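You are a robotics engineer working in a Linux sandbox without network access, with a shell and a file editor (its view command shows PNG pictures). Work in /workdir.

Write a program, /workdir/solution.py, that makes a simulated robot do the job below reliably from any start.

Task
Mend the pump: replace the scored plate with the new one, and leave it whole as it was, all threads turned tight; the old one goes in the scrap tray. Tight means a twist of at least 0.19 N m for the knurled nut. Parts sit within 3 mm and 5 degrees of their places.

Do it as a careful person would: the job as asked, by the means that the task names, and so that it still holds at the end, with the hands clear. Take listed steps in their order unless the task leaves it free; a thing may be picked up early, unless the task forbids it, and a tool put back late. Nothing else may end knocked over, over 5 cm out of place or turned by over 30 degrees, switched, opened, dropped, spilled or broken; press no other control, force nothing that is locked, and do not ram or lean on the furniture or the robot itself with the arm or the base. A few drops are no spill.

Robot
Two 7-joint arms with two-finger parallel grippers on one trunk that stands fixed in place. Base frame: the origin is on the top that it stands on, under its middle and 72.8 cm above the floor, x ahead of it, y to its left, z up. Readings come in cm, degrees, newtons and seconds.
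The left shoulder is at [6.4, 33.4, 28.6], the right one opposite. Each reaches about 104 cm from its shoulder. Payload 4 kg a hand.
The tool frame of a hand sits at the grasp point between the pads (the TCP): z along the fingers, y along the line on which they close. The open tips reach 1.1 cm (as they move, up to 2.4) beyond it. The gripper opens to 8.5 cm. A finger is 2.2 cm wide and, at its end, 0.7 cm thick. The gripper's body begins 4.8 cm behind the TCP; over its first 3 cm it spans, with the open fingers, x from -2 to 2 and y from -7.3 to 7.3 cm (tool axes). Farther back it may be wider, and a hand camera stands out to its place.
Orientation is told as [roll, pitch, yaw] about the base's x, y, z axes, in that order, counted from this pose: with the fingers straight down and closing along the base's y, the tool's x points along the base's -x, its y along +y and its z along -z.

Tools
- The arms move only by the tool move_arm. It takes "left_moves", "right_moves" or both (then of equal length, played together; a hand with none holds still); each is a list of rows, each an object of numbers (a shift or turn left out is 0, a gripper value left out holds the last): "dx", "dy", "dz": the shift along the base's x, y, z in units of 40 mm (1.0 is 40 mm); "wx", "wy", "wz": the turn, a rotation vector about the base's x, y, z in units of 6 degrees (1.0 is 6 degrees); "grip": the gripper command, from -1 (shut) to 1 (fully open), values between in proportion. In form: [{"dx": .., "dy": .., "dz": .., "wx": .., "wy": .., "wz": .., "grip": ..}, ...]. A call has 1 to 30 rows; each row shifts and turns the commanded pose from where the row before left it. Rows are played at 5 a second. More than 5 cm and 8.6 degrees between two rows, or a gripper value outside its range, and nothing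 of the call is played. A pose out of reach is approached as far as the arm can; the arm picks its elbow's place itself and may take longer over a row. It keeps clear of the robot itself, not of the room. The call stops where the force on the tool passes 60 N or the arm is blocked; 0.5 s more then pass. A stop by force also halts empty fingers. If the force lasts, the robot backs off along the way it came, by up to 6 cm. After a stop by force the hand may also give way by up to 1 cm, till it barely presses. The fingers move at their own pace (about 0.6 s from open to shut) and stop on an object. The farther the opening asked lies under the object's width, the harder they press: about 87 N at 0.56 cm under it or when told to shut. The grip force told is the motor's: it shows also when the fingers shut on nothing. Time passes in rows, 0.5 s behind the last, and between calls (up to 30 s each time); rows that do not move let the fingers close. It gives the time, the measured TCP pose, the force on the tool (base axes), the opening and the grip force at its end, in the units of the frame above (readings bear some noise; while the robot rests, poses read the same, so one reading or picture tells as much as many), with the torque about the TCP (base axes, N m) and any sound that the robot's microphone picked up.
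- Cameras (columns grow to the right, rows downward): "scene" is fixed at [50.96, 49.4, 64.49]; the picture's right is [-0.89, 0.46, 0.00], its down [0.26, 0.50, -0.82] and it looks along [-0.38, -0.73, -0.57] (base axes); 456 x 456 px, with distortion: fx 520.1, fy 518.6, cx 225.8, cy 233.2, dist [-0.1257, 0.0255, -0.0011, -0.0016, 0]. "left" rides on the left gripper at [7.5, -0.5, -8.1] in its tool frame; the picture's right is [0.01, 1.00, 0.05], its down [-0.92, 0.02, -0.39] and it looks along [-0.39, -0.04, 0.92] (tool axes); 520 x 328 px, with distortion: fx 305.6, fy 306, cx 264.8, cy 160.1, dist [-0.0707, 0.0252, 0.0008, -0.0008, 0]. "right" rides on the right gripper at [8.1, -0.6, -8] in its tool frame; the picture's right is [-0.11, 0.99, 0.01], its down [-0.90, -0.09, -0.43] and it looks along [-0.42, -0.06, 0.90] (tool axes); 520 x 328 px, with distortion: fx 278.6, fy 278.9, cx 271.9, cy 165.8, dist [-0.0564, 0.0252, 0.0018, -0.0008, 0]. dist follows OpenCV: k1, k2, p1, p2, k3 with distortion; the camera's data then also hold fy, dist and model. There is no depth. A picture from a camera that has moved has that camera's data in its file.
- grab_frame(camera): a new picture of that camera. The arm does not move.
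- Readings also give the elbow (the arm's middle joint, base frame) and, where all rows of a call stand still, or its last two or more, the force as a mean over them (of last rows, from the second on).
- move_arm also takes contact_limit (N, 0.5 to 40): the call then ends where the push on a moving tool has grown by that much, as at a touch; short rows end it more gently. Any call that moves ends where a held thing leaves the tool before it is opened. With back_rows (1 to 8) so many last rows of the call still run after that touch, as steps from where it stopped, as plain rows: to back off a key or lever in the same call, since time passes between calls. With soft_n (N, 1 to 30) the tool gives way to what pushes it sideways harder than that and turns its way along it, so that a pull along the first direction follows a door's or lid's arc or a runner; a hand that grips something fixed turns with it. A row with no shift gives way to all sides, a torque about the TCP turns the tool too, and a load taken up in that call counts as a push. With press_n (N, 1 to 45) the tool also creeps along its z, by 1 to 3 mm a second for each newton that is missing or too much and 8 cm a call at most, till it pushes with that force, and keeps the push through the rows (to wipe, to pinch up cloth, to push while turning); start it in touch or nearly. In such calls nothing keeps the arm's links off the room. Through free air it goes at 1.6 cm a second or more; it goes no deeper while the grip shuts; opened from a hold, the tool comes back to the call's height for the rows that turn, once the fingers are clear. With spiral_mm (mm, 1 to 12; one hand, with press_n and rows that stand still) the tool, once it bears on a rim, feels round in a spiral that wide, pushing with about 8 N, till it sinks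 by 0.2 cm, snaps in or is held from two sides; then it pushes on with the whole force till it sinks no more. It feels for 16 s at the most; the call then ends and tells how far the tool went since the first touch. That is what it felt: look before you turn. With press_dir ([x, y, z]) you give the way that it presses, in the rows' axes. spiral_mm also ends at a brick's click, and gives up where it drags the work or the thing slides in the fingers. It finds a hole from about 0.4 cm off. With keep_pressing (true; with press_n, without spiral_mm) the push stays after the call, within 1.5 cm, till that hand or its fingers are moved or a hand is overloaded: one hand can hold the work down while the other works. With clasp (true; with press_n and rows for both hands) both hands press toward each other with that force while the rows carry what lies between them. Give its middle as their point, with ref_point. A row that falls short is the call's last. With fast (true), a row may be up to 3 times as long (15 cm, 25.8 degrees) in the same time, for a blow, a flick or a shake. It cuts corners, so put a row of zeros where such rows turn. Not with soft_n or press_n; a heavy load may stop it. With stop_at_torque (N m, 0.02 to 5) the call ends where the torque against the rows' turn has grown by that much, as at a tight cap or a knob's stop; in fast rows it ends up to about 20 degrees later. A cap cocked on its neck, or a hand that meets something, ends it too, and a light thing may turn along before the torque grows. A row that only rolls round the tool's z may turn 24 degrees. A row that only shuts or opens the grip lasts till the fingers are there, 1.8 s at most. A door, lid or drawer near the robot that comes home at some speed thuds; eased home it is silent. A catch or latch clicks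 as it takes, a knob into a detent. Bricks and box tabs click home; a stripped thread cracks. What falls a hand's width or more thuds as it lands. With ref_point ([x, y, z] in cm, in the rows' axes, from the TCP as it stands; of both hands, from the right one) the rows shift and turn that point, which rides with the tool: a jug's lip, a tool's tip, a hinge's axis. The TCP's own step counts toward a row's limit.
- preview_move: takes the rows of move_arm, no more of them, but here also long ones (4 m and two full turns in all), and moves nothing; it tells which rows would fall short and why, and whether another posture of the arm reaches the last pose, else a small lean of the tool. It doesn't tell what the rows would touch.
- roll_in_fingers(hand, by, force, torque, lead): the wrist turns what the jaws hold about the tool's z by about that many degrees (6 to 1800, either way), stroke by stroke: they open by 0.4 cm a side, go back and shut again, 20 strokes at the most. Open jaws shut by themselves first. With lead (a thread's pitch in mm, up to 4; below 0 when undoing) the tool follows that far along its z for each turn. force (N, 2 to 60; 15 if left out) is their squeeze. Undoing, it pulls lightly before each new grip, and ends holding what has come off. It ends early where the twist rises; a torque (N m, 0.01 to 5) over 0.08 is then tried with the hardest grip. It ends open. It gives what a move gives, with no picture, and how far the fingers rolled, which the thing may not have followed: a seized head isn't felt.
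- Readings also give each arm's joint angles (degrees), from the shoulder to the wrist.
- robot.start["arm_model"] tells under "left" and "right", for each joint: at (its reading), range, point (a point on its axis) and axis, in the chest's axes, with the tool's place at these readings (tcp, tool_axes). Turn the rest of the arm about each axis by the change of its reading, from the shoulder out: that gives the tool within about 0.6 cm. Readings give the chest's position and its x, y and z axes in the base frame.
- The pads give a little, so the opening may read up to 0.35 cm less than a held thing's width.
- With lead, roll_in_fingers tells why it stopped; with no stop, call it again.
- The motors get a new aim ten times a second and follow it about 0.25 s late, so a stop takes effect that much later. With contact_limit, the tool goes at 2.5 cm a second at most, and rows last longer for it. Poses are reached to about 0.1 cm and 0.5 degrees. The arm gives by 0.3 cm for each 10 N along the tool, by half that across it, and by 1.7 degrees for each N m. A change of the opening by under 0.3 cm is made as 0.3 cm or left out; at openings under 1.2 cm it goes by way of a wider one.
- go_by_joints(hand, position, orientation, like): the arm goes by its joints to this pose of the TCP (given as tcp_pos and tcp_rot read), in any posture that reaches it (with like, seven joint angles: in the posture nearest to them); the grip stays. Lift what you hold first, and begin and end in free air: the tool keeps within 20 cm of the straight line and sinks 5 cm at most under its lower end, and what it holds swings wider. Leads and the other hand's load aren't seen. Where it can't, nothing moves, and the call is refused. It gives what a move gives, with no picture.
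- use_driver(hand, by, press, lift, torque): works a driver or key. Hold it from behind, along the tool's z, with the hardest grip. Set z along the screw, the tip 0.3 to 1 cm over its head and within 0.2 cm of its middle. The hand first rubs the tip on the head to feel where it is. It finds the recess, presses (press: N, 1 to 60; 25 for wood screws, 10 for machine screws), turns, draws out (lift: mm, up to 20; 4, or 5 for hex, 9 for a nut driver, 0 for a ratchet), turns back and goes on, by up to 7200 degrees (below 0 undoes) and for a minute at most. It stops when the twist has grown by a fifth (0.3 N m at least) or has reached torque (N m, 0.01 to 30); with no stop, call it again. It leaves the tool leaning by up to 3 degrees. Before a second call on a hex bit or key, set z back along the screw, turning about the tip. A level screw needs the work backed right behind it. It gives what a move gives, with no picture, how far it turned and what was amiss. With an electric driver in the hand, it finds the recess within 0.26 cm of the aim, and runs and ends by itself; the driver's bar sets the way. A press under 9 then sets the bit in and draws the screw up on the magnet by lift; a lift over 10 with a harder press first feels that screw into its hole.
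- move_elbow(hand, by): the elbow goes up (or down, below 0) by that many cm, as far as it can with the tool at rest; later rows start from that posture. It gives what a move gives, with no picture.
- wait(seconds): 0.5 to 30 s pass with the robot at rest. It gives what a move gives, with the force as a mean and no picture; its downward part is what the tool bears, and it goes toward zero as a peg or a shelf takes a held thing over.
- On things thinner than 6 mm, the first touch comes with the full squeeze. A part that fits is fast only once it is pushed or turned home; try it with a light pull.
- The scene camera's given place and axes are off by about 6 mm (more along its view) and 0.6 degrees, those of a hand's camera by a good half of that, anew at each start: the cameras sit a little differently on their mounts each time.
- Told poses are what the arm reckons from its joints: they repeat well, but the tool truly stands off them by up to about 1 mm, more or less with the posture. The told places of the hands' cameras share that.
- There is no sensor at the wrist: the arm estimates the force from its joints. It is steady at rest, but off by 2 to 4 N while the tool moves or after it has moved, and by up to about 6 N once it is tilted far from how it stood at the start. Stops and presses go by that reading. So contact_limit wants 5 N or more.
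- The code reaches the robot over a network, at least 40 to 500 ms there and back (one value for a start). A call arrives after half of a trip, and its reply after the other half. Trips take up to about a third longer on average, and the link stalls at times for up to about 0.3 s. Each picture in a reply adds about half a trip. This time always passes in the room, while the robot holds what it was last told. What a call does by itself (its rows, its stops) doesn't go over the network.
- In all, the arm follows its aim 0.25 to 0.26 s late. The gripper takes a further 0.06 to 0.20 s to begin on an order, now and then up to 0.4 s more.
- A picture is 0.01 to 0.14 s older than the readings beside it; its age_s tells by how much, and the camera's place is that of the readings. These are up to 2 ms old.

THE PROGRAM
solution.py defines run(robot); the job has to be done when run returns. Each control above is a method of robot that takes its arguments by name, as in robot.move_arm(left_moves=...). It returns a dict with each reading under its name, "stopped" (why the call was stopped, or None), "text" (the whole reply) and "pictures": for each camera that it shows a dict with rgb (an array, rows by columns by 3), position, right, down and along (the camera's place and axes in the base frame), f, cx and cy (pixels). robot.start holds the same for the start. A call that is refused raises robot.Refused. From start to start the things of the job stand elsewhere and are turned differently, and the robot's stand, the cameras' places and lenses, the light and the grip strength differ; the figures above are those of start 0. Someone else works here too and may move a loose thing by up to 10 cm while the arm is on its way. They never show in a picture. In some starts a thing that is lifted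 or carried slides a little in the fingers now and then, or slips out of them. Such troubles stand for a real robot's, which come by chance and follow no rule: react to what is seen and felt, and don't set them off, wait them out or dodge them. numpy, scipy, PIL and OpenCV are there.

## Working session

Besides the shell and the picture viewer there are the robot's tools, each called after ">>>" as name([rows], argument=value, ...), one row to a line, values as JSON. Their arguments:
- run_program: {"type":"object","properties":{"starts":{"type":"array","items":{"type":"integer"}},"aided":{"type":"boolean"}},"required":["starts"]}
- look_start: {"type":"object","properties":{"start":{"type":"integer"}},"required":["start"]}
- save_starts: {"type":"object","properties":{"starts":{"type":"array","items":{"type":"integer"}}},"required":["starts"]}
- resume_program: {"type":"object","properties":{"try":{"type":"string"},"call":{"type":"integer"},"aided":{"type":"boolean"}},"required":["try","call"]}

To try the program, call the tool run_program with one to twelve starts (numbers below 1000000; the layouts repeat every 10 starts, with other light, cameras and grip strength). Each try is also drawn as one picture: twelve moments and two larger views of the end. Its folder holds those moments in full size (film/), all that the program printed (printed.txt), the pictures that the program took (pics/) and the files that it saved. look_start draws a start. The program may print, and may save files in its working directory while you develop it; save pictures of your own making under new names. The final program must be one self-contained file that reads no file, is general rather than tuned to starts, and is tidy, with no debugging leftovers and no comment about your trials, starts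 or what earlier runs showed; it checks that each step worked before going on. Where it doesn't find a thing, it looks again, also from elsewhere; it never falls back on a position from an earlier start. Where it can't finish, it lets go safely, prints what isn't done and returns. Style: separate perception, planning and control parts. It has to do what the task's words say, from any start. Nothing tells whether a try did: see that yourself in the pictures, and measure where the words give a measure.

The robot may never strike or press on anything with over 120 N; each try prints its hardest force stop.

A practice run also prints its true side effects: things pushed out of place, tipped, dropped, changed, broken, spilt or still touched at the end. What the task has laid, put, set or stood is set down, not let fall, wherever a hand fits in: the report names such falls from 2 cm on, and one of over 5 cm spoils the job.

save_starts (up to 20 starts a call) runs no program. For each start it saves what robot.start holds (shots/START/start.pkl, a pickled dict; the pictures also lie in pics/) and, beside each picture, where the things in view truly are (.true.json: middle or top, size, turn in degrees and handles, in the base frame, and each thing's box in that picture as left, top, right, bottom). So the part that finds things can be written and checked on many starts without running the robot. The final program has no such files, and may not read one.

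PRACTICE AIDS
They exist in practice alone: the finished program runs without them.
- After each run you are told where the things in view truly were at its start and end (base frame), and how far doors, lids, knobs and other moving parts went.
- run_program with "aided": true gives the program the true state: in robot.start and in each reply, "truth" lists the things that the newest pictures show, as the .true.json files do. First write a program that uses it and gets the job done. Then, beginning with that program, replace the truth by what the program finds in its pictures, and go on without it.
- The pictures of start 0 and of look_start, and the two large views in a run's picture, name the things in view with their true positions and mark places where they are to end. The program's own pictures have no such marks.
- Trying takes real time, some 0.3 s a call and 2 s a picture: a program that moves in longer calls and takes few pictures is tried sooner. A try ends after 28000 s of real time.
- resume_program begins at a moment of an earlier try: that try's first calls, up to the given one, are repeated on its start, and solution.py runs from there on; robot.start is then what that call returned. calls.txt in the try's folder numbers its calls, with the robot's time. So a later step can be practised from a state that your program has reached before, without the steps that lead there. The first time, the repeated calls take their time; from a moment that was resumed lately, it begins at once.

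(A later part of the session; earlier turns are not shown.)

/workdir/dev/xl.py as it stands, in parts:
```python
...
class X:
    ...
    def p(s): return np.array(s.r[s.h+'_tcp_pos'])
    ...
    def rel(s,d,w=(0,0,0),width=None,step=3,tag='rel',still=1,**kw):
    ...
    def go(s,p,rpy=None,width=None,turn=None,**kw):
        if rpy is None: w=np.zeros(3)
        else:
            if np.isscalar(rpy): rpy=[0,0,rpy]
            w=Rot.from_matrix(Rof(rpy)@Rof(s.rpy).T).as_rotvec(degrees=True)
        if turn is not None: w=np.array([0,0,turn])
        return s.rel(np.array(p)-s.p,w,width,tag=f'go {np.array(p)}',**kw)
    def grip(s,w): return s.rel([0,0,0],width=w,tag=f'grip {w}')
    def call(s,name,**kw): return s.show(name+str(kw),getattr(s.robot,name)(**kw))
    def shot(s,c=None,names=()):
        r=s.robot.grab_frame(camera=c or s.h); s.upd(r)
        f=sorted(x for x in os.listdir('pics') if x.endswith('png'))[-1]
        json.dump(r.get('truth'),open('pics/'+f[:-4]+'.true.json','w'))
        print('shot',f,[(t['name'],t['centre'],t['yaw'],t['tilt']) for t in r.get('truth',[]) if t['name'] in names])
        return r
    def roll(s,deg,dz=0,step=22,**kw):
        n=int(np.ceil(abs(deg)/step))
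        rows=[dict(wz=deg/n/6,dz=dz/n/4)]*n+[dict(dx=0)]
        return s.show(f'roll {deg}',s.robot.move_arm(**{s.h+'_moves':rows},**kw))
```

```bash
cd /workdir; grep -v "^shot" runs/010_start0/log.txt | cut -c1-175 | awk 'NR<=12 || NR>=44' | grep -v "^left_\|^right_\|^chest\|^time" | head -75
```

```text
3.2 go [ 24 -12  22] [23.95, -11.96, 21.96] [-0.1, -0.1, 94.0] F [0.5, 0.1, -1.3] M [0.09, 0.02, 0.08] w 8.52 0.0  
{'name': 'knurled nut', 'centre': [19.7, -16.9, 7.7], 'size': [2.8, 2.8, 1.6], 'yaw': -59.0, 'tilt': 0, 'foot_top_z': [6.9, 8.4]}
5.2 go [ 19.7 -16.9  15. ] [19.66, -16.88, 14.96] [0.0, 0.1, 94.0] F [1.6, 0.4, 0.1] M [0.14, 0.26, 0.02] w 3.67 0.1  
7.4 roll -112.7 [19.74, -16.86, 15.03] [0.0, 0.0, -18.6] F [0.8, -0.8, -0.4] M [0.0, -0.03, 0.01] w 3.67 0.1  
q7 86.7
8.7 go [ 19.7  -16.9    9.59] [19.61, -16.89, 9.59] [0.1, 0.0, -18.5] F [0.3, -0.9, 0.7] M [0.01, -0.1, -0.13] w 3.67 0.0  
10.2 grip 0 [19.62, -16.89, 9.62] [0.0, 0.0, -18.5] F [0.2, -1.1, 1.2] M [0.0, -0.1, -0.14] w 2.76 86.2  
14.8 roll 270 [19.69, -16.89, 9.72] [-0.1, 0.1, -108.5] F [-0.3, -0.1, -1.5] M [0.08, -0.08, -0.06] w 2.76 86.9  
q7 -110.4
NUT [([19.7, -16.9, 7.7], -149.0, 0)]
16.4 grip 3.6 [19.69, -16.89, 9.71] [-0.1, 0.1, -108.6] F [-0.4, -0.3, -1.2] M [0.09, -0.05, -0.06] w 3.64 0.0  
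21.0 roll -270 [19.7, -16.88, 9.71] [0.0, 0.4, -18.7] F [0.0, 0.0, -1.0] M [0.02, -0.14, -0.04] w 3.6 0.2  
92.2 grip 3.6 [19.66, -16.94, 10.5] [-0.1, 0.2, -108.8] F [0.3, 0.0, -1.3] M [0.0, -0.02, -0.02] w 3.64 0.2  
96.9 roll -270 [19.7, -16.92, 10.48] [-0.1, 0.2, -18.7] F [0.0, -0.2, 0.3] M [0.06, -0.01, -0.03] w 3.64 0.1  
98.4 grip 2.3 [19.7, -16.92, 10.54] [-0.1, 0.2, -18.8] F [0.1, 0.1, 1.2] M [0.15, 0.02, 0.01] w 2.76 55.4  
103.1 roll 270 [19.64, -16.94, 10.66] [0.1, 0.2, -108.5] F [-0.2, 0.0, -0.1] M [-0.04, -0.21, 0.16] w 2.76 55.4  
q7 -111.8
104.4 rel [19.64, -16.94, 10.66] [0.1, 0.2, -108.6] F [0.3, -1.7, -8.5] M [0.02, -0.25, 0.13] w 2.76 55.1  
NUT [([19.7, -16.9, 8.4], -57.0, 0)]
105.7 rel [19.64, -16.94, 10.66] [0.1, 0.2, -108.6] F [-0.6, 0.7, -1.4] M [0.07, -0.23, 0.12] w 2.76 54.8  
107.2 grip 3.6 [19.64, -16.94, 10.66] [0.1, 0.2, -108.6] F [-0.3, -0.6, -0.2] M [0.11, -0.23, 0.14] w 3.64 0.3  
111.9 roll -270 [19.68, -16.9, 10.63] [0.2, -0.1, -18.8] F [0.2, -1.4, -0.5] M [0.06, -0.13, 0.07] w 3.64 0.0  
113.3 grip 2.3 [19.65, -16.91, 10.64] [0.2, -0.1, -18.8] F [0.1, -1.5, -0.8] M [0.08, -0.14, 0.06] w 2.76 48.2  
118.1 roll 270 [19.65, -16.85, 10.69] [0.1, 0.1, -108.4] F [0.4, -1.5, -2.4] M [0.21, 0.0, -0.06] w 2.76 48.2  
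q7 -113.7
119.4 rel [19.65, -16.87, 10.99] [0.1, 0.1, -108.5] F [1.4, 0.6, -3.0] M [-0.08, 0.11, -0.05] w 2.76 47.7  
NUT [([19.7, -16.9, 8.7], -146.0, 0)]
122.0 rel [19.64, -16.88, 13.15] [0.1, 0.1, -108.5] F [1.2, 0.6, -4.2] M [-0.11, 0.11, -0.02] w 2.76 48.4  
NUT [([19.7, -16.9, 10.9], -146.0, 0)]
124.5 rel [19.67, -16.92, 12.15] [0.1, 0.1, -108.5] F [0.4, 0.4, 0.1] M [-0.07, -0.11, 0.04] w 2.76 48.4 stopped in row 8 (left hand): the force on the tool changed by as much
NUT [([19.7, -16.9, 9.9], -146.0, 0)]
129.6 roll -270 [19.71, -16.9, 11.99] [0.0, 0.1, -18.5] F [0.0, -0.6, -1.6] M [0.1, -0.07, 0.0] w 2.76 48.7  
NUT [([19.7, -16.9, 9.7], -56.0, 0)]
131.3 grip 3.6 [19.69, -16.88, 11.99] [0.1, 0.1, -18.4] F [-0.1, -0.5, -1.1] M [0.07, -0.09, 0.0] w 3.64 0.1  
136.1 roll 270 [19.71, -16.87, 12.01] [0.2, 0.1, -108.7] F [-0.3, 1.6, -1.4] M [-0.23, -0.09, 0.02] w 3.64 0.2  
137.3 grip 2.5 [19.7, -16.88, 12.01] [0.2, 0.1, -108.6] F [-0.6, 0.8, -1.7] M [-0.11, -0.13, 0.01] w 2.52 0.0  
142.1 roll -270 [19.7, -16.88, 11.86] [0.1, 0.3, -18.7] F [0.4, -0.5, -1.7] M [0.19, 0.06, 0.05] w 2.52 0.0  
NUT [([19.7, -16.9, 8.4], -53.0, 0)]
143.6 grip 3.6 [19.68, -16.88, 11.84] [0.1, 0.3, -18.6] F [0.3, -0.5, -1.5] M [0.18, 0.05, 0.06] w 3.64 0.0  
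148.3 roll 270 [19.7, -16.87, 11.81] [0.2, 0.0, -108.8] F [0.0, 0.1, -0.5] M [-0.09, -0.12, -0.04] w 3.64 0.1  
149.6 grip 2.5 [19.72, -16.89, 11.95] [0.2, 0.0, -108.9] F [0.6, 1.3, -1.2] M [-0.24, -0.03, -0.09] w 2.52 0.1  
156.0 roll -270 [19.64, -16.91, 11.71] [0.1, 0.3, -18.8] F [1.0, 0.0, -1.6] M [-0.08, 0.05, -0.17] w 2.52 0.0  
157.3 grip 3.6 [19.69, -16.91, 11.73] [0.1, 0.3, -18.8] F [0.3, -0.7, -1.3] M [-0.01, -0.05, -0.18] w 3.64 0.0  
162.0 roll 270 [19.62, -16.91, 11.76] [0.2, 0.0, -108.5] F [-0.2, -0.3, -1.1] M [0.12, -0.18, -0.04] w 3.64 0.0  
163.2 grip 2.5 [19.64, -16.9, 11.76] [0.2, 0.0, -108.6] F [-0.1, -0.2, -1.0] M [0.11, -0.17, -0.04] w 2.52 0.1  
168.0 roll -270 [19.67, -16.93, 11.6] [-0.2, 0.1, -18.7] F [0.0, -0.1, -1.2] M [0.08, -0.19, -0.06] w 2.52 0.1  
169.2 grip 3.6 [19.65, -16.93, 11.61] [-0.2, 0.1, -18.7] F [0.0, 0.0, -1.1] M [0.08, -0.19, -0.06] w 3.64 0.2  
174.0 roll 270 [19.69, -16.89, 11.61] [0.2, 0.1, -108.6] F [-0.7, 0.4, -1.2] M [0.01, -0.23, -0.02] w 3.64 0.1  
175.3 grip 2.5 [19.67, -16.9, 11.61] [0.2, 0.1, -108.6] F [-0.8, 0.4, -1.3] M [0.0, -0.25, -0.02] w 2.52 0.1  
180.0 roll -270 [19.74, -16.87, 11.57] [-0.1, 0.1, -18.7] F [0.1, 0.7, 1.5] M [0.03, -0.07, -0.02] w 2.52 0.1  
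181.3 grip 3.6 [19.64, -16.82, 11.45] [-0.1, 0.1, -18.6] F [0.0, -1.2, -2.3] M [0.23, 0.0, 0.02] w 3.64 0.0  
185.9 roll 270 [19.66, -16.93, 11.49] [0.1, 0.0, -108.7] F [0.5, 0.5, -0.7] M [-0.04, 0.0, -0.12] w 3.64 0.1  
187.4 grip 2.5 [19.68, -16.97, 11.58] [0.0, -0.1, -108.7] F [0.8, 0.2, 3.2] M [-0.01, 0.09, -0.17] w 2.52 0.0  
189.9 roll -270 [19.61, -16.88, 11.53] [0.0, 0.3, 159.6] F [-0.1, -0.1, 0.3] M [0.07, 0.01, 0.17] w 2.52 0.5 stopped in row 5 (left hand): the torque grew by the amount asked;
NUT [([19.7, -16.9, 8.4], -179.0, 0)]
left joints allow a turn about the tool's z of: [270.0, -150.0]
stopped in row 5 (left hand): the torque grew by the amount asked; the commanded pose is now the measured one
191.9 rel [19.61, -16.86, 11.53] [0.0, 0.3, 159.7] F [0.1, 0.3, -0.1] M [0.08, 0.03, 0.17] w 2.52 0.1  
193.1 grip 3.6 [19.61, -16.86, 11.53] [0.0, 0.3, 159.7] F [0.1, 0.3, -0.5] M [0.08, 0.03, 0.16] w 3.64 0.0  
194.8 rel [19.61, -16.86, 11.53] [0.0, 0.3, 159.7] F [0.0, 0.3, -0.5] M [0.08, 0.02, 0.17] w 3.64 0.0  
196.3 roll 49.6 [19.56, -16.9, 11.54] [-0.1, 0.3, -150.7] F [-0.5, 1.1, -0.1] M [-0.16, -0.3, 0.11] w 3.64 0.0  
NUT [([19.7, -16.9, 8.4], -179.0, 0)]
199.2 roll_in_fingers{'hand': 'left', 'by': 60, 'lead': 1.25, 'torque': 0.3} [19.58, -16.89, 11.59] [-0.1, 0.2, -150.8] F [0.4, -0.2, -0.4] M [-0.02, -0.14, 0.1] w 0.0 63.4 th
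fingers rolled: 0.0
strokes: 0
stopped: the jaws are shut, and hold nothing
NUT [([19.7, -16.9, 8.4], -179.0, 0)]
200.6 grip 0 [19.58, -16.89, 11.59] [-0.1, 0.2, -150.8] F [0.5, -0.2, -0.4] M [-0.03, -0.13, 0.11] w 0.0 63.0  
202.1 rel [19.58, -16.89, 11.59] [-0.1, 0.3, -152.1] F [-0.6, 0.5, -1.7] M [-0.11, -0.25, 0.07] w 0.0 63.3  
203.5 rel [19.58, -16.89, 11.59] [-0.1, 0.3, -153.5] F [-0.5, -0.1, -0.5] M [0.0, -0.3, 0.06] w 0.0 63.1  
205.0 rel [19.58, -16.89, 11.59] [-0.1, 0.3, -155.0] F [0.6, -1.2, -0.7] M [0.21, -0.18, 0.06] w 0.0 63.4  
206.5 rel [19.58, -16.89, 11.59] [-0.1, 0.3, -156.8] F [1.0, 0.0, -1.4] M [0.02, -0.06, 0.07] w 0.0 63.1  
NUT [([19.7, -16.9, 8.4], -179.0, 0)]
208.2 rel [19.58, -16.9, 11.59] [-0.1, 0.3, -158.2] F [0.3, -0.2, -0.7] M [0.03, -0.11, 0.04] w 0.0 63.1  
209.7 rel [19.58, -16.9, 11.59] [-0.1, 0.3, -159.7] F [-0.2, -0.6, -0.5] M [0.11, -0.22, -0.01] w 0.0 62.7  
```

```bash
cd /workdir; grep -v "^shot\|grip 3.6\|grip 2.5\|^q7" runs/010_start20/log.txt | cut -c1-165 | grep -v "^left_\|^right_\|^chest\|^time" | tail -62
```

```text
146.0 roll -270 [19.6, -16.86, 10.49] [0.2, -0.4, -20.3] F [0.5, -0.3, 0.7] M [0.07, 0.12, -0.09] w 2.72 17.4  
NUT [([19.7, -16.9, 8.2], 38.0, 0)]
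152.3 roll 270 [19.63, -16.87, 10.47] [0.1, -0.3, -110.3] F [-0.2, 0.2, 1.0] M [-0.03, -0.09, -0.09] w 3.68 0.1  
161.2 roll -270 [19.61, -16.88, 10.39] [0.0, -0.4, -20.4] F [0.5, 0.0, 0.8] M [-0.11, 0.11, 0.01] w 2.72 17.1  
167.3 roll 270 [19.63, -16.87, 10.41] [-0.1, -0.2, -110.1] F [-0.3, 0.3, -1.4] M [-0.14, -0.07, 0.06] w 3.68 0.1  
173.4 roll -270 [19.59, -16.85, 10.26] [0.1, -0.2, -20.4] F [0.3, 0.2, 1.5] M [0.07, 0.05, -0.05] w 2.72 17.1  
179.5 roll 270 [19.63, -16.87, 10.24] [0.3, -0.1, -110.2] F [0.5, 0.8, -0.9] M [-0.08, 0.12, -0.2] w 3.68 0.1  
189.1 roll -270 [19.61, -16.87, 10.11] [0.1, -0.5, -20.2] F [0.2, -0.4, 0.2] M [0.08, -0.02, -0.02] w 2.72 17.0  
195.0 roll 270 [19.57, -16.86, 10.1] [0.1, -0.3, -110.4] F [0.2, 0.6, 0.3] M [-0.14, -0.03, -0.09] w 3.68 0.1  
201.1 roll -270 [19.62, -16.87, 9.98] [0.0, -0.2, -20.3] F [1.2, 1.7, 0.4] M [-0.29, 0.06, -0.08] w 2.72 17.5  
207.3 roll 270 [19.59, -16.89, 10.02] [0.2, -0.4, -110.4] F [0.3, 0.6, 1.0] M [-0.02, 0.05, -0.11] w 3.68 0.0  
213.9 roll -270 [19.66, -16.88, 9.87] [0.2, -0.2, -20.5] F [1.3, 0.3, 1.4] M [-0.18, 0.05, -0.05] w 2.72 17.5  
220.2 roll 270 [19.65, -16.87, 9.84] [0.2, -0.2, -110.2] F [0.1, 0.4, 1.3] M [-0.03, 0.03, 0.03] w 3.68 0.1  
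226.4 roll -270 [19.63, -16.86, 9.72] [0.2, -0.3, -20.6] F [-0.5, 3.1, -0.8] M [-0.32, -0.14, 0.02] w 2.72 17.1  
232.5 roll 270 [19.64, -16.87, 9.68] [0.2, -0.3, -110.4] F [0.7, 0.1, -0.2] M [-0.06, 0.15, -0.09] w 3.68 0.0  
241.6 roll -270 [19.6, -16.87, 9.56] [0.1, -0.2, -20.2] F [-0.1, 1.2, 0.0] M [-0.26, 0.03, 0.0] w 2.72 17.2  
247.7 roll 270 [19.6, -16.85, 9.6] [0.2, -0.3, -110.1] F [0.4, 0.2, 0.3] M [-0.07, 0.13, 0.0] w 3.68 0.0  
251.6 roll -270 [19.6, -16.85, 9.57] [0.1, -0.1, 160.1] F [-0.6, 0.7, 0.2] M [-0.26, -0.02, -0.07] w 2.75 19.4 stopped in row 5 (left hand): the torque grew by the a
NUT [([19.6, -16.9, 7.6], -113.0, 0)]
left joints allow a turn about the tool's z of: [280.0, -150.0]
stopped in row 5 (left hand): the torque grew by the amount asked; the commanded pose is now the measured one
253.8 rel [19.6, -16.86, 9.57] [0.1, -0.1, 160.4] F [-1.1, 0.8, -0.1] M [-0.17, -0.06, -0.04] w 2.75 19.4  
256.8 rel [19.6, -16.86, 9.56] [0.1, -0.1, 160.4] F [-0.5, 0.8, -0.1] M [-0.24, -0.03, 0.04] w 3.6 0.0  
258.4 roll 49.8 [19.55, -16.87, 9.61] [-0.1, -0.2, -149.7] F [0.6, 0.9, 0.4] M [-0.07, 0.03, -0.11] w 3.6 0.0  
NUT [([19.6, -16.9, 7.6], -113.0, 0)]
271.0 roll_in_fingers{'hand': 'left', 'by': 60, 'lead': 1.25, 'torque': 0.3} [19.65, -16.9, 9.57] [0.1, -0.1, -166.8] F [-0.1, 0.6, 0.2] M [-0.18, 0.01, -0.04] w 4.1
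fingers rolled: 11.0
strokes: 2
stopped: the twist at the wrist rose to the torque asked for
NUT [([19.6, -16.9, 7.6], -129.0, 0)]
272.9 grip 0 [19.64, -16.9, 9.58] [0.1, -0.1, -166.7] F [-0.4, 1.5, 0.7] M [-0.42, -0.03, 0.11] w 2.75 45.7  
274.4 rel [19.65, -16.9, 9.57] [0.1, -0.1, -167.7] F [-0.1, 0.5, 1.5] M [-0.2, 0.0, 0.43] w 2.75 45.7  
275.9 rel [19.65, -16.9, 9.57] [0.1, -0.1, -169.5] F [0.5, -0.1, 1.5] M [0.0, 0.0, 0.19] w 2.75 46.0  
277.4 rel [19.66, -16.9, 9.56] [0.0, -0.1, -170.8] F [0.7, 0.6, -0.1] M [-0.55, -0.02, 0.09] w 2.75 46.3  
278.9 rel [19.67, -16.9, 9.55] [0.0, -0.1, -172.6] F [-0.2, 2.1, -0.2] M [-0.59, -0.04, 0.17] w 2.75 45.6  
NUT [([19.6, -16.9, 7.6], -130.0, 0)]
280.8 rel [19.67, -16.9, 9.55] [0.0, -0.1, -173.9] F [0.5, 0.5, -0.1] M [-0.42, 0.0, 0.05] w 2.75 45.8  
282.3 rel [19.67, -16.9, 9.54] [-0.1, -0.1, -175.5] F [-1.0, 1.8, 1.3] M [-0.23, -0.03, 0.13] w 2.75 45.8  
283.8 rel [19.67, -16.9, 9.53] [-0.1, -0.1, -177.0] F [0.1, 0.6, 0.9] M [-0.18, -0.05, -0.09] w 2.75 45.7  
285.4 rel [19.68, -16.9, 9.53] [-0.1, 0.0, -178.4] F [-0.8, -0.1, 2.3] M [0.07, -0.06, 0.15] w 2.75 45.6  
NUT [([19.6, -16.9, 7.6], -130.0, 0)]
288.0 rel [19.68, -16.9, 9.53] [-0.1, -0.1, 179.9] F [-1.2, 0.4, -0.1] M [0.05, -0.01, 0.12] w 2.75 45.8  
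289.5 rel [19.68, -16.9, 9.54] [-0.1, 0.0, 178.3] F [0.5, 0.7, 0.1] M [-0.36, 0.0, -0.18] w 2.75 45.6  
291.1 rel [19.66, -16.9, 9.55] [-0.1, -0.1, 176.8] F [-0.2, 1.1, 0.8] M [-0.52, -0.06, -0.1] w 2.75 45.7  
292.6 rel [19.67, -16.9, 9.55] [-0.1, -0.1, 175.4] F [0.8, 0.3, 0.5] M [-0.07, 0.17, 0.04] w 2.72 45.1  
NUT [([19.6, -16.9, 7.6], -130.0, 0)]
294.5 rel [19.67, -16.9, 9.56] [-0.1, -0.1, 173.9] F [1.0, 0.0, -0.2] M [-0.18, 0.16, -0.13] w 2.72 46.4  
296.0 rel [19.68, -16.91, 9.57] [-0.2, 0.0, 172.6] F [0.9, 1.2, -0.7] M [-0.42, 0.11, 0.07] w 2.72 46.4  
297.5 rel [19.68, -16.91, 9.57] [-0.1, 0.0, 171.2] F [0.4, 0.4, -1.0] M [-0.28, 0.09, 0.01] w 2.72 45.9  
299.1 rel [19.68, -16.91, 9.58] [-0.1, 0.0, 169.5] F [0.4, 0.1, 0.3] M [-0.21, -0.03, 0.17] w 2.75 45.8  
NUT [([19.6, -16.9, 7.6], -131.0, 0)]
300.9 rel [19.68, -16.91, 9.59] [-0.2, 0.0, 168.4] F [0.3, 0.5, 0.8] M [-0.34, 0.08, 0.42] w 2.75 46.0  
302.4 rel [19.7, -16.92, 9.59] [-0.3, 0.0, 166.5] F [1.4, -0.9, 1.7] M [0.06, 0.13, 0.15] w 2.75 45.6  
303.9 rel [19.68, -16.9, 9.6] [0.0, -0.1, 165.0] F [1.0, -1.0, 1.6] M [0.02, 0.08, -0.04] w 2.75 45.6  
305.5 rel [19.68, -16.9, 9.61] [0.0, -0.1, 163.6] F [1.3, -0.2, 0.1] M [-0.28, 0.17, 0.08] w 2.75 46.1  
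NUT [([19.6, -16.9, 7.6], -131.0, 0)]
312.1 roll -90 [19.66, -16.93, 9.66] [-0.1, -0.3, 73.7] F [0.7, 1.4, 0.9] M [-0.06, 0.37, 0.17] w 2.75 45.2  
NUT [([19.6, -16.9, 7.6], -132.0, 0)]
313.9 grip 3.7 [19.65, -16.93, 9.53] [-0.1, -0.3, 73.1] F [-0.3, 0.6, -0.2] M [-0.15, 0.01, 0.04] w 3.71 0.0  
315.2 rel [19.62, -16.89, 14.63] [-0.1, -0.2, 73.2] F [0.4, 0.1, -0.1] M [-0.01, 0.02, -0.01] w 3.71 0.0  
NUT [([19.6, -16.9, 7.6], -132.0, 0)]
real 1335.6653742790222
```

```bash
cd /workdir; for s in 30 40; do echo == $s; grep -v "^shot\|grip 2.5\|^q7" runs/010_start$s/log.txt | cut -c1-150 | grep -v "^left_\|^right_\|^chest\|^time\|^left joints" | tail -45 | head -27;  grep real runs/010_start$s/log.txt; done; grep -h "left_joint\|left_elbow" runs/010_start*/log.txt | head; grep real runs/010_start0/log.txt; grep "grip 0 " -A3 runs/010_start[234]0/log.txt | cut -c1-170 | head -4
```

```text
== 30
249.1 roll -270 [19.94, -16.92, 9.33] [0.0, 0.0, -120.9] F [-0.2, -0.9, 1.4] M [-0.31, 0.12, -0.06] w 2.76 19.4 stopped in row 2 (left hand): the torq
NUT [([20.0, -16.9, 7.6], -127.0, 0)]
stopped in row 2 (left hand): the torque grew by the amount asked; the commanded pose is now the measured one
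250.9 rel [19.94, -16.92, 9.33] [0.0, 0.0, -120.8] F [-1.3, -1.5, 1.3] M [-0.38, 0.04, 0.01] w 2.76 19.2  
252.1 grip 3.6 [19.96, -16.84, 9.44] [0.2, 0.2, -120.5] F [0.1, -0.8, 0.5] M [0.02, -0.04, -0.08] w 3.63 0.1  
253.7 rel [19.96, -16.84, 9.43] [0.2, 0.2, -120.5] F [0.1, -0.7, 0.5] M [0.0, -0.05, -0.08] w 3.63 0.0  
254.7 roll -2.299999999999997 [19.94, -16.84, 9.41] [0.2, 0.2, -122.8] F [0.3, 0.5, -0.1] M [-0.24, -0.02, 0.01] w 3.63 0.0  
NUT [([20.0, -16.9, 7.6], -126.0, 0)]
266.3 roll_in_fingers{'hand': 'left', 'by': 60, 'lead': 1.25, 'torque': 0.3} [19.93, -16.85, 9.38] [0.1, 0.2, -125.8] F [0.6, -0.3, 1.6] M [-0.12, 0.1
fingers rolled: 1.0
strokes: 2
stopped: the twist at the wrist rose to the torque asked for
NUT [([20.0, -16.9, 7.6], -132.0, 0)]
267.6 grip 0 [19.93, -16.86, 9.39] [0.1, 0.2, -125.8] F [0.1, -0.4, 3.0] M [0.06, 0.19, -0.01] w 2.76 42.3  
269.0 rel [19.93, -16.86, 9.38] [0.1, 0.2, -126.7] F [-0.9, 0.5, 2.0] M [-0.3, 0.06, 0.28] w 2.76 42.2  
270.4 rel [19.93, -16.86, 9.36] [0.0, 0.2, -128.2] F [-0.1, 0.3, 2.1] M [-0.28, 0.2, 0.39] w 2.76 42.8  
271.8 rel [19.94, -16.86, 9.35] [0.0, 0.2, -129.7] F [-0.8, 1.2, 2.4] M [-0.21, 0.0, 0.31] w 2.76 42.2  
273.2 rel [19.94, -16.85, 9.33] [0.0, 0.2, -131.3] F [-0.8, 1.3, 1.2] M [-0.2, 0.0, 0.26] w 2.76 43.6  
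NUT [([20.0, -16.9, 7.6], -133.0, 0)]
274.8 rel [19.93, -16.86, 9.31] [0.0, 0.2, -132.5] F [1.1, -0.6, 1.6] M [0.07, 0.3, 0.27] w 2.76 43.2  
276.2 rel [19.93, -16.87, 9.3] [-0.1, 0.3, -134.2] F [2.7, -0.5, 2.2] M [0.18, 0.46, 0.25] w 2.76 42.9  
277.7 rel [19.93, -16.86, 9.29] [-0.1, 0.3, -135.9] F [2.4, 0.1, 1.5] M [0.03, 0.31, 0.33] w 2.76 43.0  
279.9 rel [19.93, -16.86, 9.28] [-0.1, 0.3, -137.5] F [1.1, 1.2, 0.3] M [0.04, 0.46, 0.15] w 2.76 43.2  
NUT [([20.0, -16.9, 7.6], -134.0, 0)]
281.4 rel [19.95, -16.84, 9.28] [0.1, 0.2, -138.9] F [2.0, 0.6, -2.8] M [-0.44, 0.18, 0.26] w 2.76 42.8  
282.8 rel [19.97, -16.83, 9.29] [0.0, 0.2, -140.5] F [0.7, 0.1, -1.5] M [0.03, 0.19, 0.24] w 2.76 42.9  
284.2 rel [19.98, -16.82, 9.29] [-0.1, 0.2, -141.8] F [-1.8, 1.0, -1.9] M [-0.14, -0.14, 0.08] w 2.73 43.4  
real 1294.1614561080933
== 40
237.1 roll -270 [19.68, -16.87, 9.46] [0.0, 0.2, 176.2] F [-2.8, 0.4, -0.1] M [-0.06, -0.17, -0.02] w 2.72 26.9 stopped in row 4 (left hand): the torq
NUT [([19.8, -16.8, 7.6], -126.0, 0)]
stopped in row 4 (left hand): the torque grew by the amount asked; the commanded pose is now the measured one
239.0 rel [19.69, -16.86, 9.46] [0.0, 0.2, 176.2] F [-3.3, -1.8, -0.7] M [-0.13, -0.19, -0.06] w 2.72 26.9  
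240.2 grip 3.6 [19.72, -16.85, 9.46] [0.0, 0.2, 176.2] F [-2.2, 0.8, -0.8] M [-0.14, -0.23, 0.02] w 3.64 0.1  
241.9 rel [19.72, -16.84, 9.44] [0.0, 0.2, 176.2] F [-2.2, 0.8, -0.5] M [-0.15, -0.23, 0.02] w 3.64 0.3  
243.2 roll 38.8 [19.73, -16.84, 9.48] [0.1, 0.0, -145.0] F [-1.1, 0.3, -1.9] M [0.01, -0.08, -0.19] w 3.64 0.2  
NUT [([19.9, -16.8, 7.6], -126.0, 0)]
255.2 roll_in_fingers{'hand': 'left', 'by': 60, 'lead': 1.25, 'torque': 0.3} [19.85, -16.82, 9.46] [0.7, -0.2, -147.7] F [-2.8, -0.9, -1.3] M [0.15, -
fingers rolled: 2.0
strokes: 2
stopped: the twist at the wrist rose to the torque asked for
NUT [([19.8, -16.8, 7.6], -130.0, 0)]
256.9 grip 0 [19.85, -16.82, 9.47] [0.7, -0.2, -147.7] F [-2.4, 1.3, -0.8] M [-0.96, -0.85, -0.03] w 2.76 96.0  
258.3 rel [19.83, -16.77, 9.48] [0.7, -0.2, -149.2] F [-1.9, 1.8, -0.8] M [-1.09, -0.73, 0.1] w 2.76 95.9  
259.8 rel [19.84, -16.78, 9.47] [0.8, -0.2, -150.6] F [-3.3, 2.3, 0.0] M [-0.15, -0.58, 0.09] w 2.76 95.8  
261.2 rel [19.82, -16.77, 9.45] [1.1, -0.3, -152.0] F [-2.2, -2.8, 1.9] M [1.33, 0.05, 0.1] w 2.76 96.0  
262.6 rel [19.83, -16.8, 9.44] [1.0, -0.5, -153.4] F [-0.6, -0.3, -1.0] M [-0.84, -0.58, 0.04] w 2.76 95.7  
NUT [([19.8, -16.8, 7.6], -136.0, 0)]
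264.2 rel [19.82, -16.78, 9.38] [0.9, -0.4, -155.0] F [0.1, -1.2, -0.2] M [0.17, 0.1, -0.13] w 2.76 95.9  
265.9 rel [19.84, -16.81, 9.36] [1.0, -0.1, -156.6] F [-1.0, -1.8, -0.8] M [0.55, -0.17, 0.0] w 2.76 95.6  
267.3 rel [19.83, -16.78, 9.33] [0.9, -0.1, -158.1] F [-3.5, 3.9, -1.1] M [-1.11, -0.54, -0.06] w 2.76 95.7  
268.9 rel [19.79, -16.78, 9.32] [0.7, -0.1, -159.5] F [-4.0, 4.3, -1.8] M [-1.29, -0.69, -0.14] w 2.76 95.3  
NUT [([19.8, -16.8, 7.6], -142.0, 0)]
270.7 rel [19.75, -16.76, 9.29] [0.5, -0.1, -161.0] F [-2.5, 1.8, -4.7] M [-1.06, -0.55, -0.07] w 2.76 95.8  
272.1 rel [19.79, -16.82, 9.28] [0.4, -0.1, -162.5] F [-3.0, -0.4, -0.4] M [1.1, 0.02, -0.07] w 2.76 95.7  
273.5 rel [19.79, -16.79, 9.27] [0.5, -0.1, -164.2] F [-1.8, -2.5, -2.5] M [1.35, 0.1, 0.09] w 2.76 95.4  
real 1203.1942691802979
left_joint angles: [78.8, 38.9, 6.6, 88.0, -4.9, 53.2, -50.3]
left_elbow: [11.7, 7.1, 61.3]
left_joint angles: [101.7, 45.6, 47.1, 88.7, -36.1, 62.0, -74.9]
left_elbow: [0.61, 3.08, 57.7]
left_joint angles: [78.5, 40.6, 6.5, 89.0, -5.7, 50.7, -50.0]
left_elbow: [12.01, 6.2, 60.51]
left_joint angles: [98.7, 45.7, 41.5, 89.9, -34.3, 57.6, -60.1]
left_elbow: [2.11, 2.8, 57.7]
left_joint angles: [101.5, 48.1, 47.9, 89.9, -39.6, 60.1, -101.8]
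left_elbow: [0.42, 1.81, 56.3]
real 877.124059677124
runs/010_start20/log.txt:10.6 grip 0 [19.57, -16.86, 9.62] [0.0, -0.1, -20.4] F [-0.5, -1.1, 0.9] M [-0.25, -0.03, -0.02] w 2.75 45.7  
runs/010_start20/log.txt-15.4 roll 270 [19.76, -16.81, 9.78] [0.2, -0.5, -110.2] F [4.3, -0.2, 0.5] M [-0.09, 0.3, 0.02] w 2.75 46.1  
runs/010_start20/log.txt-q7 -108.4
runs/010_start20/log.txt-shot 010_left.png []
```

View /workdir/runs/010_start20/film.png

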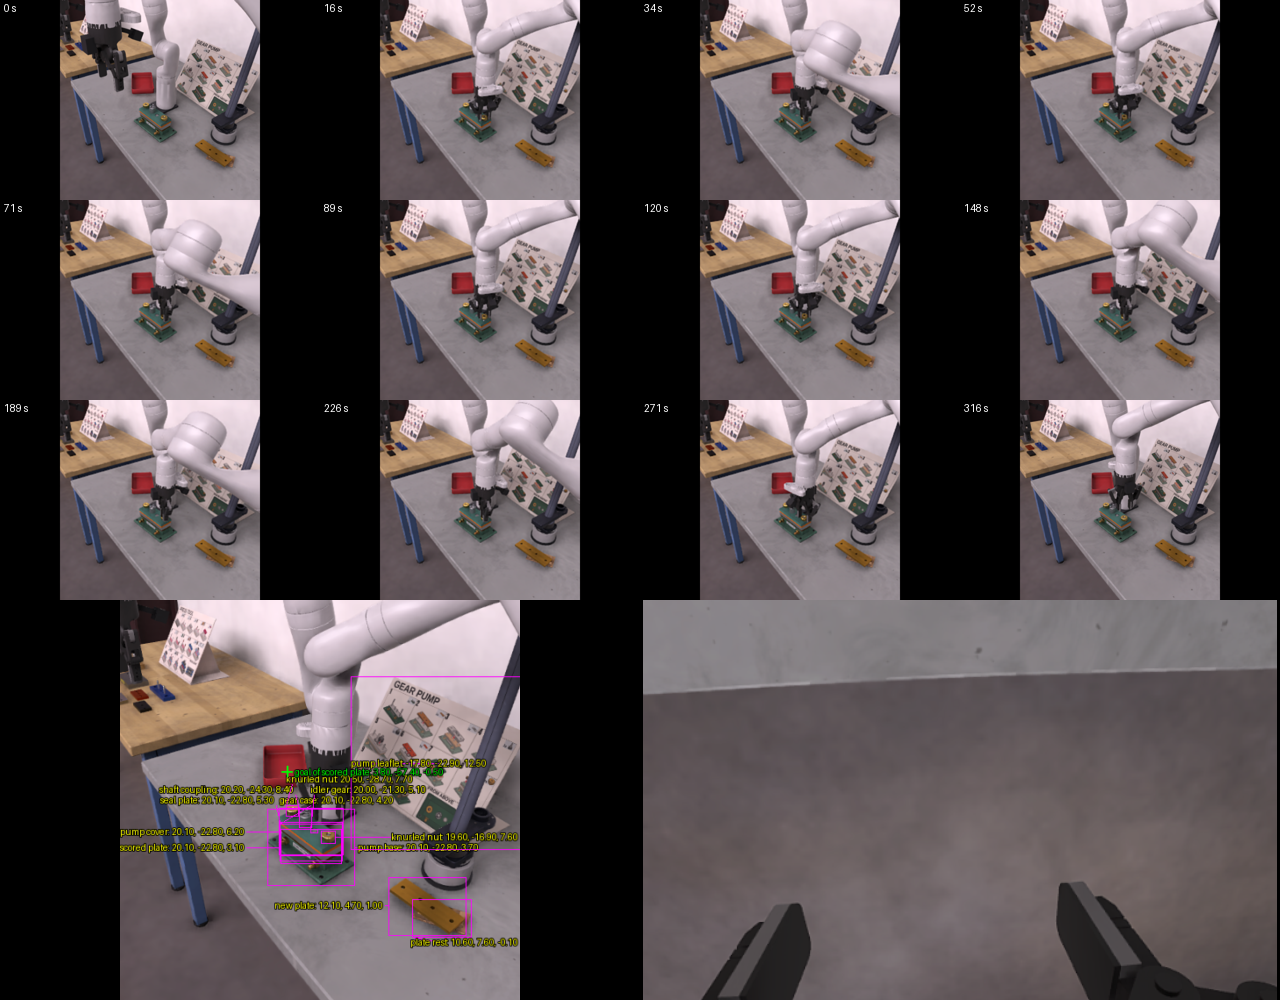

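```bash
cd /workdir
cat > solution.py <<'EOF'
import sys; sys.path.insert(0,'/workdir/dev')
from xl import *
def run(robot):
    sys.stdout=open('log.txt','w',buffering=1); t=[time.time(),0]
    x=X(robot,'left')
    def q(tag):
        print('Q',tag,x.q,x.r['left_elbow'],x.p,'sim %.1f real %.1f'%(x.r['time']-t[1],time.time()-t[0])); t[:]=time.time(),x.r['time']
    x.go([20,-17,20],turn=94); q('go')
    x.roll(x.q[6]); q('zero')
    for k in range(8): x.roll(20); q('+20')
    x.call('wait',seconds=2); q('wait')
    for k in range(4): x.roll(-40); q('-40')
    for k in range(4): x.roll(-40); q('-40')
    x.roll(160); q('back')
    for a in (60,75,90):
        x.roll(-a); q(f'-{a}'); x.roll(2*a); q(f'+{2*a}'); x.roll(-2*a); q(f'-{2*a}'); x.roll(a); q('mid')
    x.roll(-120,step=8); q('slow -120'); x.roll(240,step=8.5); q('slow +240'); x.roll(-120); q('mid')
    x.roll(-120,step=25,fast=True); q('fast -120'); x.roll(240,step=25,fast=True); q('fast +240'); x.roll(-120); q('mid')
    x.roll(-120,press_n=1); q('press -120'); x.rel([0,0,20-x.p[2]]); x.roll(240,soft_n=30); q('soft +240'); x.roll(-240,soft_n=30); q('soft -240'); x.roll(120); q('mid')
    x.grip(3.6); q('grip'); x.shot(); q('shot')
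    r=robot.preview_move(left_moves=[dict(wz=20),dict(wz=-40)]); print(r); q('preview')
EOF
```

```text
(no output)
```

>>> run_program(starts=[0], aided=true)

```text
start 0: the program ran to its end; ended at 104 s after 46 calls; force stops 0; side effects: none; picture: runs/011_start0/film.png
truly, at the start (base frame, cm): new plate middle [12.1, 4.6, 1.0], turned 94.0 degrees; gear case middle [20.1, -22.9, 4.2], turned 94.0 degrees; idler gear middle [20.0, -21.4, 5.1], turned 112.0 degrees; seal plate middle [20.1, -22.9, 5.3], turned 94.0 degrees; pump cover middle [20.1, -22.9, 6.2], turned 94.0 degrees; shaft coupling middle [20.2, -24.3, 8.4], turned 94.0 degrees; knurled nut middle [20.5, -28.8, 7.7], turned 158.0 degrees; knurled nut middle [19.7, -16.9, 7.7], turned -59.0 degrees; scored plate middle [20.1, -22.9, 3.1], turned 94.0 degrees; scrap tray top [3.7, -57.5, -0.5], turned 59.0 degrees; pump base middle [20.1, -22.9, 3.7], turned 94.0 degrees
truly, at the end (base frame, cm): new plate middle [12.1, 4.6, 1.0], turned 94.0 degrees; gear case middle [20.1, -22.9, 4.2], turned 94.0 degrees; drive gear middle [20.2, -24.3, 6.3], turned 94.0 degrees; idler gear middle [20.0, -21.4, 5.1], turned 112.0 degrees; seal plate middle [20.1, -22.9, 5.3], turned 94.0 degrees; pump cover middle [20.1, -22.9, 6.2], turned 94.0 degrees; shaft coupling middle [20.2, -24.3, 8.4], turned 94.0 degrees; knurled nut middle [20.5, -28.8, 7.7], turned 158.0 degrees; knurled nut middle [19.7, -16.9, 7.7], turned -59.0 degrees; scored plate middle [20.1, -22.9, 3.1], turned 94.0 degrees; pump base middle [20.1, -22.9, 3.7], turned 94.0 degrees; plate rest middle [10.6, 7.6, -0.1], turned 117.0 degrees; pump leaflet middle [-17.8, -22.9, 12.5], turned 88.0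 degrees
```

```bash
cd /workdir; grep "^Q\|^{" runs/011_start0/log.txt | cut -c1-600 | sed 's/  */ /g'
```

```text
Q go [ 86.8 34.2 21.3 80.9 -12.8 67.4 21.9] [7.88, 9.31, 63.3] [ 19.95 -17.01 20.05] sim 3.2 real 2.4
Q zero [ 96.8 36.7 39.3 81.7 -24.1 69.9 8.9] [3.7, 7.57, 62.08] [ 19.96 -16.97 20.09] sim 1.2 real 0.9
Q +20 [103.8 41. 53.9 81.7 -33.5 74.1 -3.6] [0.1, 5.6, 60.0] [ 19.99 -17.03 20.06] sim 1.1 real 0.8
Q +20 [108.5 45.9 66.2 82.1 -42.1 78.9 -16.9] [-2.89, 3.68, 57.48] [ 19.98 -17.01 20.06] sim 1.2 real 1.1
Q +20 [108.8 46.2 67. 82.1 -42.6 79.2 -36.8] [-3.08, 3.6, 57.3] [ 19.96 -17. 20.08] sim 1.3 real 0.9
Q +20 [109.3 46.6 68. 82.3 -43.2 79.6 -56.3] [-3.32, 3.5, 57.11] [ 19.95 -16.94 20.12] sim 1.2 real 0.9
Q +20 [108.8 46.2 66.8 82.2 -42.4 79. -76.8] [-2.99, 3.59, 57.3] [ 20.01 -16.99 20.05] sim 1.3 real 0.9
Q +20 [109. 46.4 67.4 82.2 -42.7 79.4 -96.7] [-3.2, 3.48, 57.21] [ 19.98 -16.94 20.04] sim 1.3 real 1.1
Q +20 [ 109.1 46.8 67.9 82. -43.1 79.8 -116.3] [-3.3, 3.28, 57.0] [ 19.99 -16.98 20.04] sim 1.3 real 0.9
Q +20 [ 108.8 46.3 66.9 81.9 -42.3 79.4 -137.1] [-3.1, 3.5, 57.21] [ 19.95 -17.02 20.09] sim 1.3 real 0.9
Q wait [ 108.8 46.3 66.8 81.9 -42.3 79.4 -136.9] [-3.1, 3.5, 57.21] [ 19.95 -17.02 20.07] sim 2.6 real 1.7
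Q -40 [ 95.9 36.6 37.5 81.4 -22.7 69.8 -111.9] [4.1, 7.7, 62.1] [ 20. -16.99 20.09] sim 1.4 real 1.2
Q -40 [ 78.6 33.4 7.4 80.5 -4.3 66.4 -86.3] [11.09, 10.41, 63.69] [ 20.05 -17.02 20.1 ] sim 1.4 real 1.0
Q -40 [ 61. 35.5 -22.9 80.1 14.4 67.2 -61.3] [18.3, 12.13, 63.01] [ 20.01 -16.99 20.08] sim 1.3 real 0.9
Q -40 [ 46.5 43.7 -52.6 79.2 34.7 73.9 -36.4] [26.3, 12.7, 59.42] [ 20. -16.97 20.1 ] sim 1.4 real 0.9
Q -40 [ 39.7 56.9 -79.2 78.9 55.5 87. -10.4] [33.49, 11.5, 52.11] [ 20.05 -17. 20.11] sim 1.4 real 1.1
Q -40 [ 39.3 62.2 -87.5 78.8 62.1 92.8 25.8] [35.31, 10.51, 48.69] [ 20.01 -17.03 20.04] sim 1.5 real 1.0
Q -40 [ 39.6 67. -94.9 78.8 67.9 98.6 62.9] [36.41, 9.41, 45.59] [ 20.03 -17.01 20.06] sim 1.5 real 1.1
Q -40 [ 40.4 71.1 -101.2 79.1 73. 103.8 100.6] [37.0, 8.31, 42.8] [ 20.03 -16.97 20.04] sim 1.6 real 1.1
Q back [79.4 33.3 8.8 80.7 -5.4 66.3 -5.9] [10.8, 10.3, 63.7] [ 20.01 -17.03 20.11] sim 2.9 real 2.2
Q -60 [ 53.8 38.6 -36.6 79.3 23.3 69.8 31.9] [21.89, 12.4, 61.71] [ 20.02 -17.04 20.03] sim 1.6 real 1.0
Q +120 [103.9 41.2 53.9 81.5 -33.3 74.3 -43.8] [0.09, 5.5, 59.89] [ 19.96 -17.01 20.07] sim 2.3 real 1.6
Q -120 [ 53.7 38.4 -36.5 79.6 23.3 69.5 31.7] [21.8, 12.58, 61.8] [ 20.03 -16.94 20.04] sim 2.4 real 2.0
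Q mid [79.5 33.1 8.7 81. -5.1 65.9 -6.1] [10.69, 10.38, 63.8] [ 19.93 -17.02 20.09] sim 1.5 real 1.2
Q -75 [ 47.5 42.8 -50.2 79.2 33.1 73.1 39.6] [25.69, 12.7, 59.8] [ 20.06 -16.99 20.03] sim 1.8 real 1.3
Q +150 [108.8 46.3 66.8 81.7 -42.4 79.5 -51.9] [-3.02, 3.49, 57.2] [ 19.94 -17.03 20.11] sim 2.9 real 2.2
Q -150 [ 46.1 44.1 -53.7 79.3 35.6 74.1 37.6] [26.59, 12.69, 59.21] [ 20.04 -17.01 20.04] sim 2.8 real 2.1
Q mid [76.9 33.2 4.6 80.7 -3. 66. -7.6] [11.8, 10.58, 63.78] [ 19.99 -17.02 20.07] sim 1.8 real 1.6
Q -90 [ 42.1 49.8 -66.4 79.1 45.4 79.6 45.9] [30.2, 12.39, 56.2] [ 20.01 -17.05 20.08] sim 2.0 real 1.5
Q +180 [108.8 46.1 66.7 82.1 -42.2 79.1 -67.2] [-3.1, 3.59, 57.3] [ 19.96 -16.94 20.02] sim 3.0 real 2.2
Q -180 [ 42. 49.9 -66.6 79.1 45.5 79.7 46. ] [30.31, 12.4, 56.1] [ 20.01 -16.96 20.05] sim 3.0 real 2.2
Q mid [77. 33.1 4.7 81. -2.8 65.8 -7.9] [11.7, 10.69, 63.81] [ 19.97 -16.99 20.07] sim 2.1 real 1.4
Q slow -120 [ 59.1 36. -25.9 80. 16. 67.5 97.4] [19.1, 12.3, 62.8] [ 19.98 -16.96 20.04] sim 3.9 real 2.8
Q slow +240 [ 93.7 35.8 33.1 81.1 -19.6 69. -114.6] [5.01, 8.11, 62.51] [ 19.95 -17. 20.06] sim 6.6 real 4.4
Q mid [ 45.6 44.7 -55.4 79.3 37.1 74.8 -38.6] [26.99, 12.69, 58.8] [ 20. -16.99 20.07] sim 2.3 real 1.8
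Q fast -120 [ 39.7 58.6 -81.8 78.9 57.7 88.9 68. ] [34.13, 11.12, 51.11] [ 19.97 -17.02 20.08] sim 2.8 real 2.1
Q fast +240 [109. 46.5 67.5 82.2 -43. 79.5 -96.6] [-3.19, 3.39, 57.1] [ 19.98 -16.95 20.05] sim 4.2 real 3.4
Q mid [ 61.5 35.4 -22.1 79.8 13.9 67.5 -21. ] [18.09, 11.99, 63.0] [ 20.01 -16.97 20.12] sim 2.4 real 1.8
Q press -120 [ 47.1 43.6 -50.7 80.6 34.2 71.7 83.3] [26.09, 12.5, 59.39] [ 19.98 -16.94 18.99] sim 4.0 real 3.3
Q soft +240 [ 79.7 33.3 9.1 81. -5.4 66. -125.7] [10.71, 10.29, 63.7] [ 19.95 -16.96 19.93] sim 8.2 real 6.3
Q soft -240 [ 47.8 42.6 -49.6 79.4 32.6 72.8 84.6] [25.39, 12.71, 59.89] [ 19.93 -16.95 19.97] sim 7.2 real 5.4
Q mid [ 97.6 37.1 40.6 81.9 -24.9 70. 9.6] [3.31, 7.39, 61.91] [ 19.91 -16.94 19.95] sim 2.3 real 1.6
Q grip [ 97.4 37.2 40.5 81.6 -24.9 70.2 9.7] [3.39, 7.4, 61.83] [ 19.97 -17.02 19.98] sim 1.5 real 1.0
Q shot [ 97.4 37.2 40.5 81.6 -24.9 70.2 9.7] [3.39, 7.4, 61.83] [ 19.97 -17.02 19.98] sim 0.0 real 0.5
{'stopped': None, 'text': 'every row is in reach', 'every row is in reach': '', 'truth': [{'name': 'new plate', 'centre': [12.1, 4.6, 1.0], 'size': [14.7, 4.9, 0.7], 'yaw': 94.0, 'tilt': 0, 'foot_top_z': [0.7, 1.4]}, {'name': 'gear case', 'centre': [20.1, -22.9, 4.2], 'size': [14.7, 5.2, 1.6], 'yaw': 94.0, 'tilt': 0, 'foot_top_z': [3.4, 5.0]}, {'name': 'drive gear', 'centre': [20.2, -24.3, 6.3], 'size': [3.5, 3.4, 5.8], 'yaw': 94.0, 'tilt': 0, 'foot_top_z': [3.4, 9.2]}, {'name': 'idler gear', 'centre': [20.0, -21.4, 5.1], 'size': [3.5, 3.4, 3.3], 'yaw': 112.0, 'tilt': 0, 'foot_top_z': [3.4, 6.
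Q preview [ 97.4 37.2 40.5 81.6 -24.9 70.2 9.7] [3.39, 7.4, 61.83] [ 19.97 -17.02 19.98] sim 0.0 real 0.3
```

```bash
cd /workdir; grep "roll -270\|NUT" runs/010_start30/log.txt | cut -c1-130 | tail -28 | head -20; head -5 runs/010_start30/calls.txt | cut -c1-200; ls -l --time-style=full-iso runs/010_start30/pics/*.true.json | awk '{print $7,$9}' | cut -c1-8,19- | head -14
```

```text
NUT [([19.7, -16.9, 8.4], -55.0, 0)]
109.5 roll -270 [19.74, -16.92, 10.65] [-0.2, -0.2, -21.0] F [1.0, 0.9, 1.1] M [-0.17, 0.07, 0.08] w 3.69 0.0  
NUT [([19.7, -16.8, 8.9], -145.0, 0)]
NUT [([19.7, -16.8, 10.9], -145.0, 0)]
NUT [([19.7, -16.9, 8.4], -145.0, 0)]
128.6 roll -270 [19.73, -16.87, 10.6] [-0.2, -0.2, -20.9] F [-0.9, 0.6, 2.4] M [-0.02, -0.02, -0.08] w 2.73 16.8  
NUT [([19.7, -16.9, 8.3], -54.0, 0)]
140.6 roll -270 [19.75, -16.87, 10.4] [-0.1, -0.2, -20.8] F [0.5, 0.9, 1.2] M [-0.15, 0.23, 0.07] w 2.73 16.7  
NUT [([19.7, -16.9, 8.2], 37.0, 0)]
152.3 roll -270 [19.71, -16.86, 10.32] [-0.1, -0.4, -21.0] F [0.2, 0.5, 3.7] M [-0.18, -0.01, 0.13] w 2.73 16.8  
164.2 roll -270 [19.74, -16.86, 10.13] [-0.1, -0.1, -21.0] F [0.6, 1.4, 0.5] M [-0.1, 0.25, 0.12] w 2.73 16.6  
177.3 roll -270 [19.74, -16.85, 10.0] [-0.1, -0.2, -21.1] F [0.4, 0.0, 0.1] M [0.1, 0.16, 0.0] w 2.73 16.3  
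189.1 roll -270 [19.76, -16.88, 9.98] [-0.1, -0.1, -21.1] F [2.3, 3.1, 5.7] M [-0.09, 0.14, 0.1] w 2.73 16.1  
200.8 roll -270 [19.74, -16.87, 9.81] [-0.1, -0.3, -21.1] F [3.5, 2.5, 2.8] M [-0.2, 0.13, 0.21] w 2.73 20.7  
212.3 roll -270 [19.74, -16.86, 9.64] [0.0, -0.4, -20.9] F [1.9, 1.6, 2.1] M [-0.39, 0.13, 0.16] w 2.73 20.4  
227.1 roll -270 [19.72, -16.88, 9.51] [0.0, -0.3, -21.0] F [0.2, 0.4, 2.8] M [-0.16, 0.11, 0.02] w 2.73 16.1  
241.1 roll -270 [19.78, -16.8, 9.29] [0.2, -0.1, -20.8] F [0.6, 3.2, 2.1] M [-0.13, -0.03, 0.27] w 2.76 17.3  
249.1 roll -270 [19.94, -16.92, 9.33] [0.0, 0.0, -120.9] F [-0.2, -0.9, 1.4] M [-0.31, 0.12, -0.06] w 2.76 19.4 stopped in row 2 (
NUT [([20.0, -16.9, 7.6], -127.0, 0)]
NUT [([20.0, -16.9, 7.6], -126.0, 0)]
1 3.2 s move_arm
2 3.3 s grab_frame
3 4.9 s move_arm
4 7.2 s move_arm
5 8.4 s move_arm
22:56:00 runs/010_start30/pics/002_left.true.json
22:56:47 runs/010_start30/pics/010_left.true.json
23:02:12 runs/010_start30/pics/048_left.true.json
23:03:23 runs/010_start30/pics/057_left.true.json
23:04:35 runs/010_start30/pics/066_left.true.json
23:04:40 runs/010_start30/pics/068_left.true.json
23:04:55 runs/010_start30/pics/071_left.true.json
23:05:33 runs/010_start30/pics/073_left.true.json
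23:06:24 runs/010_start30/pics/079_left.true.json
23:13:46 runs/010_start30/pics/125_left.true.json
23:14:00 runs/010_start30/pics/131_left.true.json
23:14:35 runs/010_start30/pics/133_left.true.json
23:15:07 runs/010_start30/pics/140_left.true.json
23:15:37 runs/010_start30/pics/145_left.true.json
```

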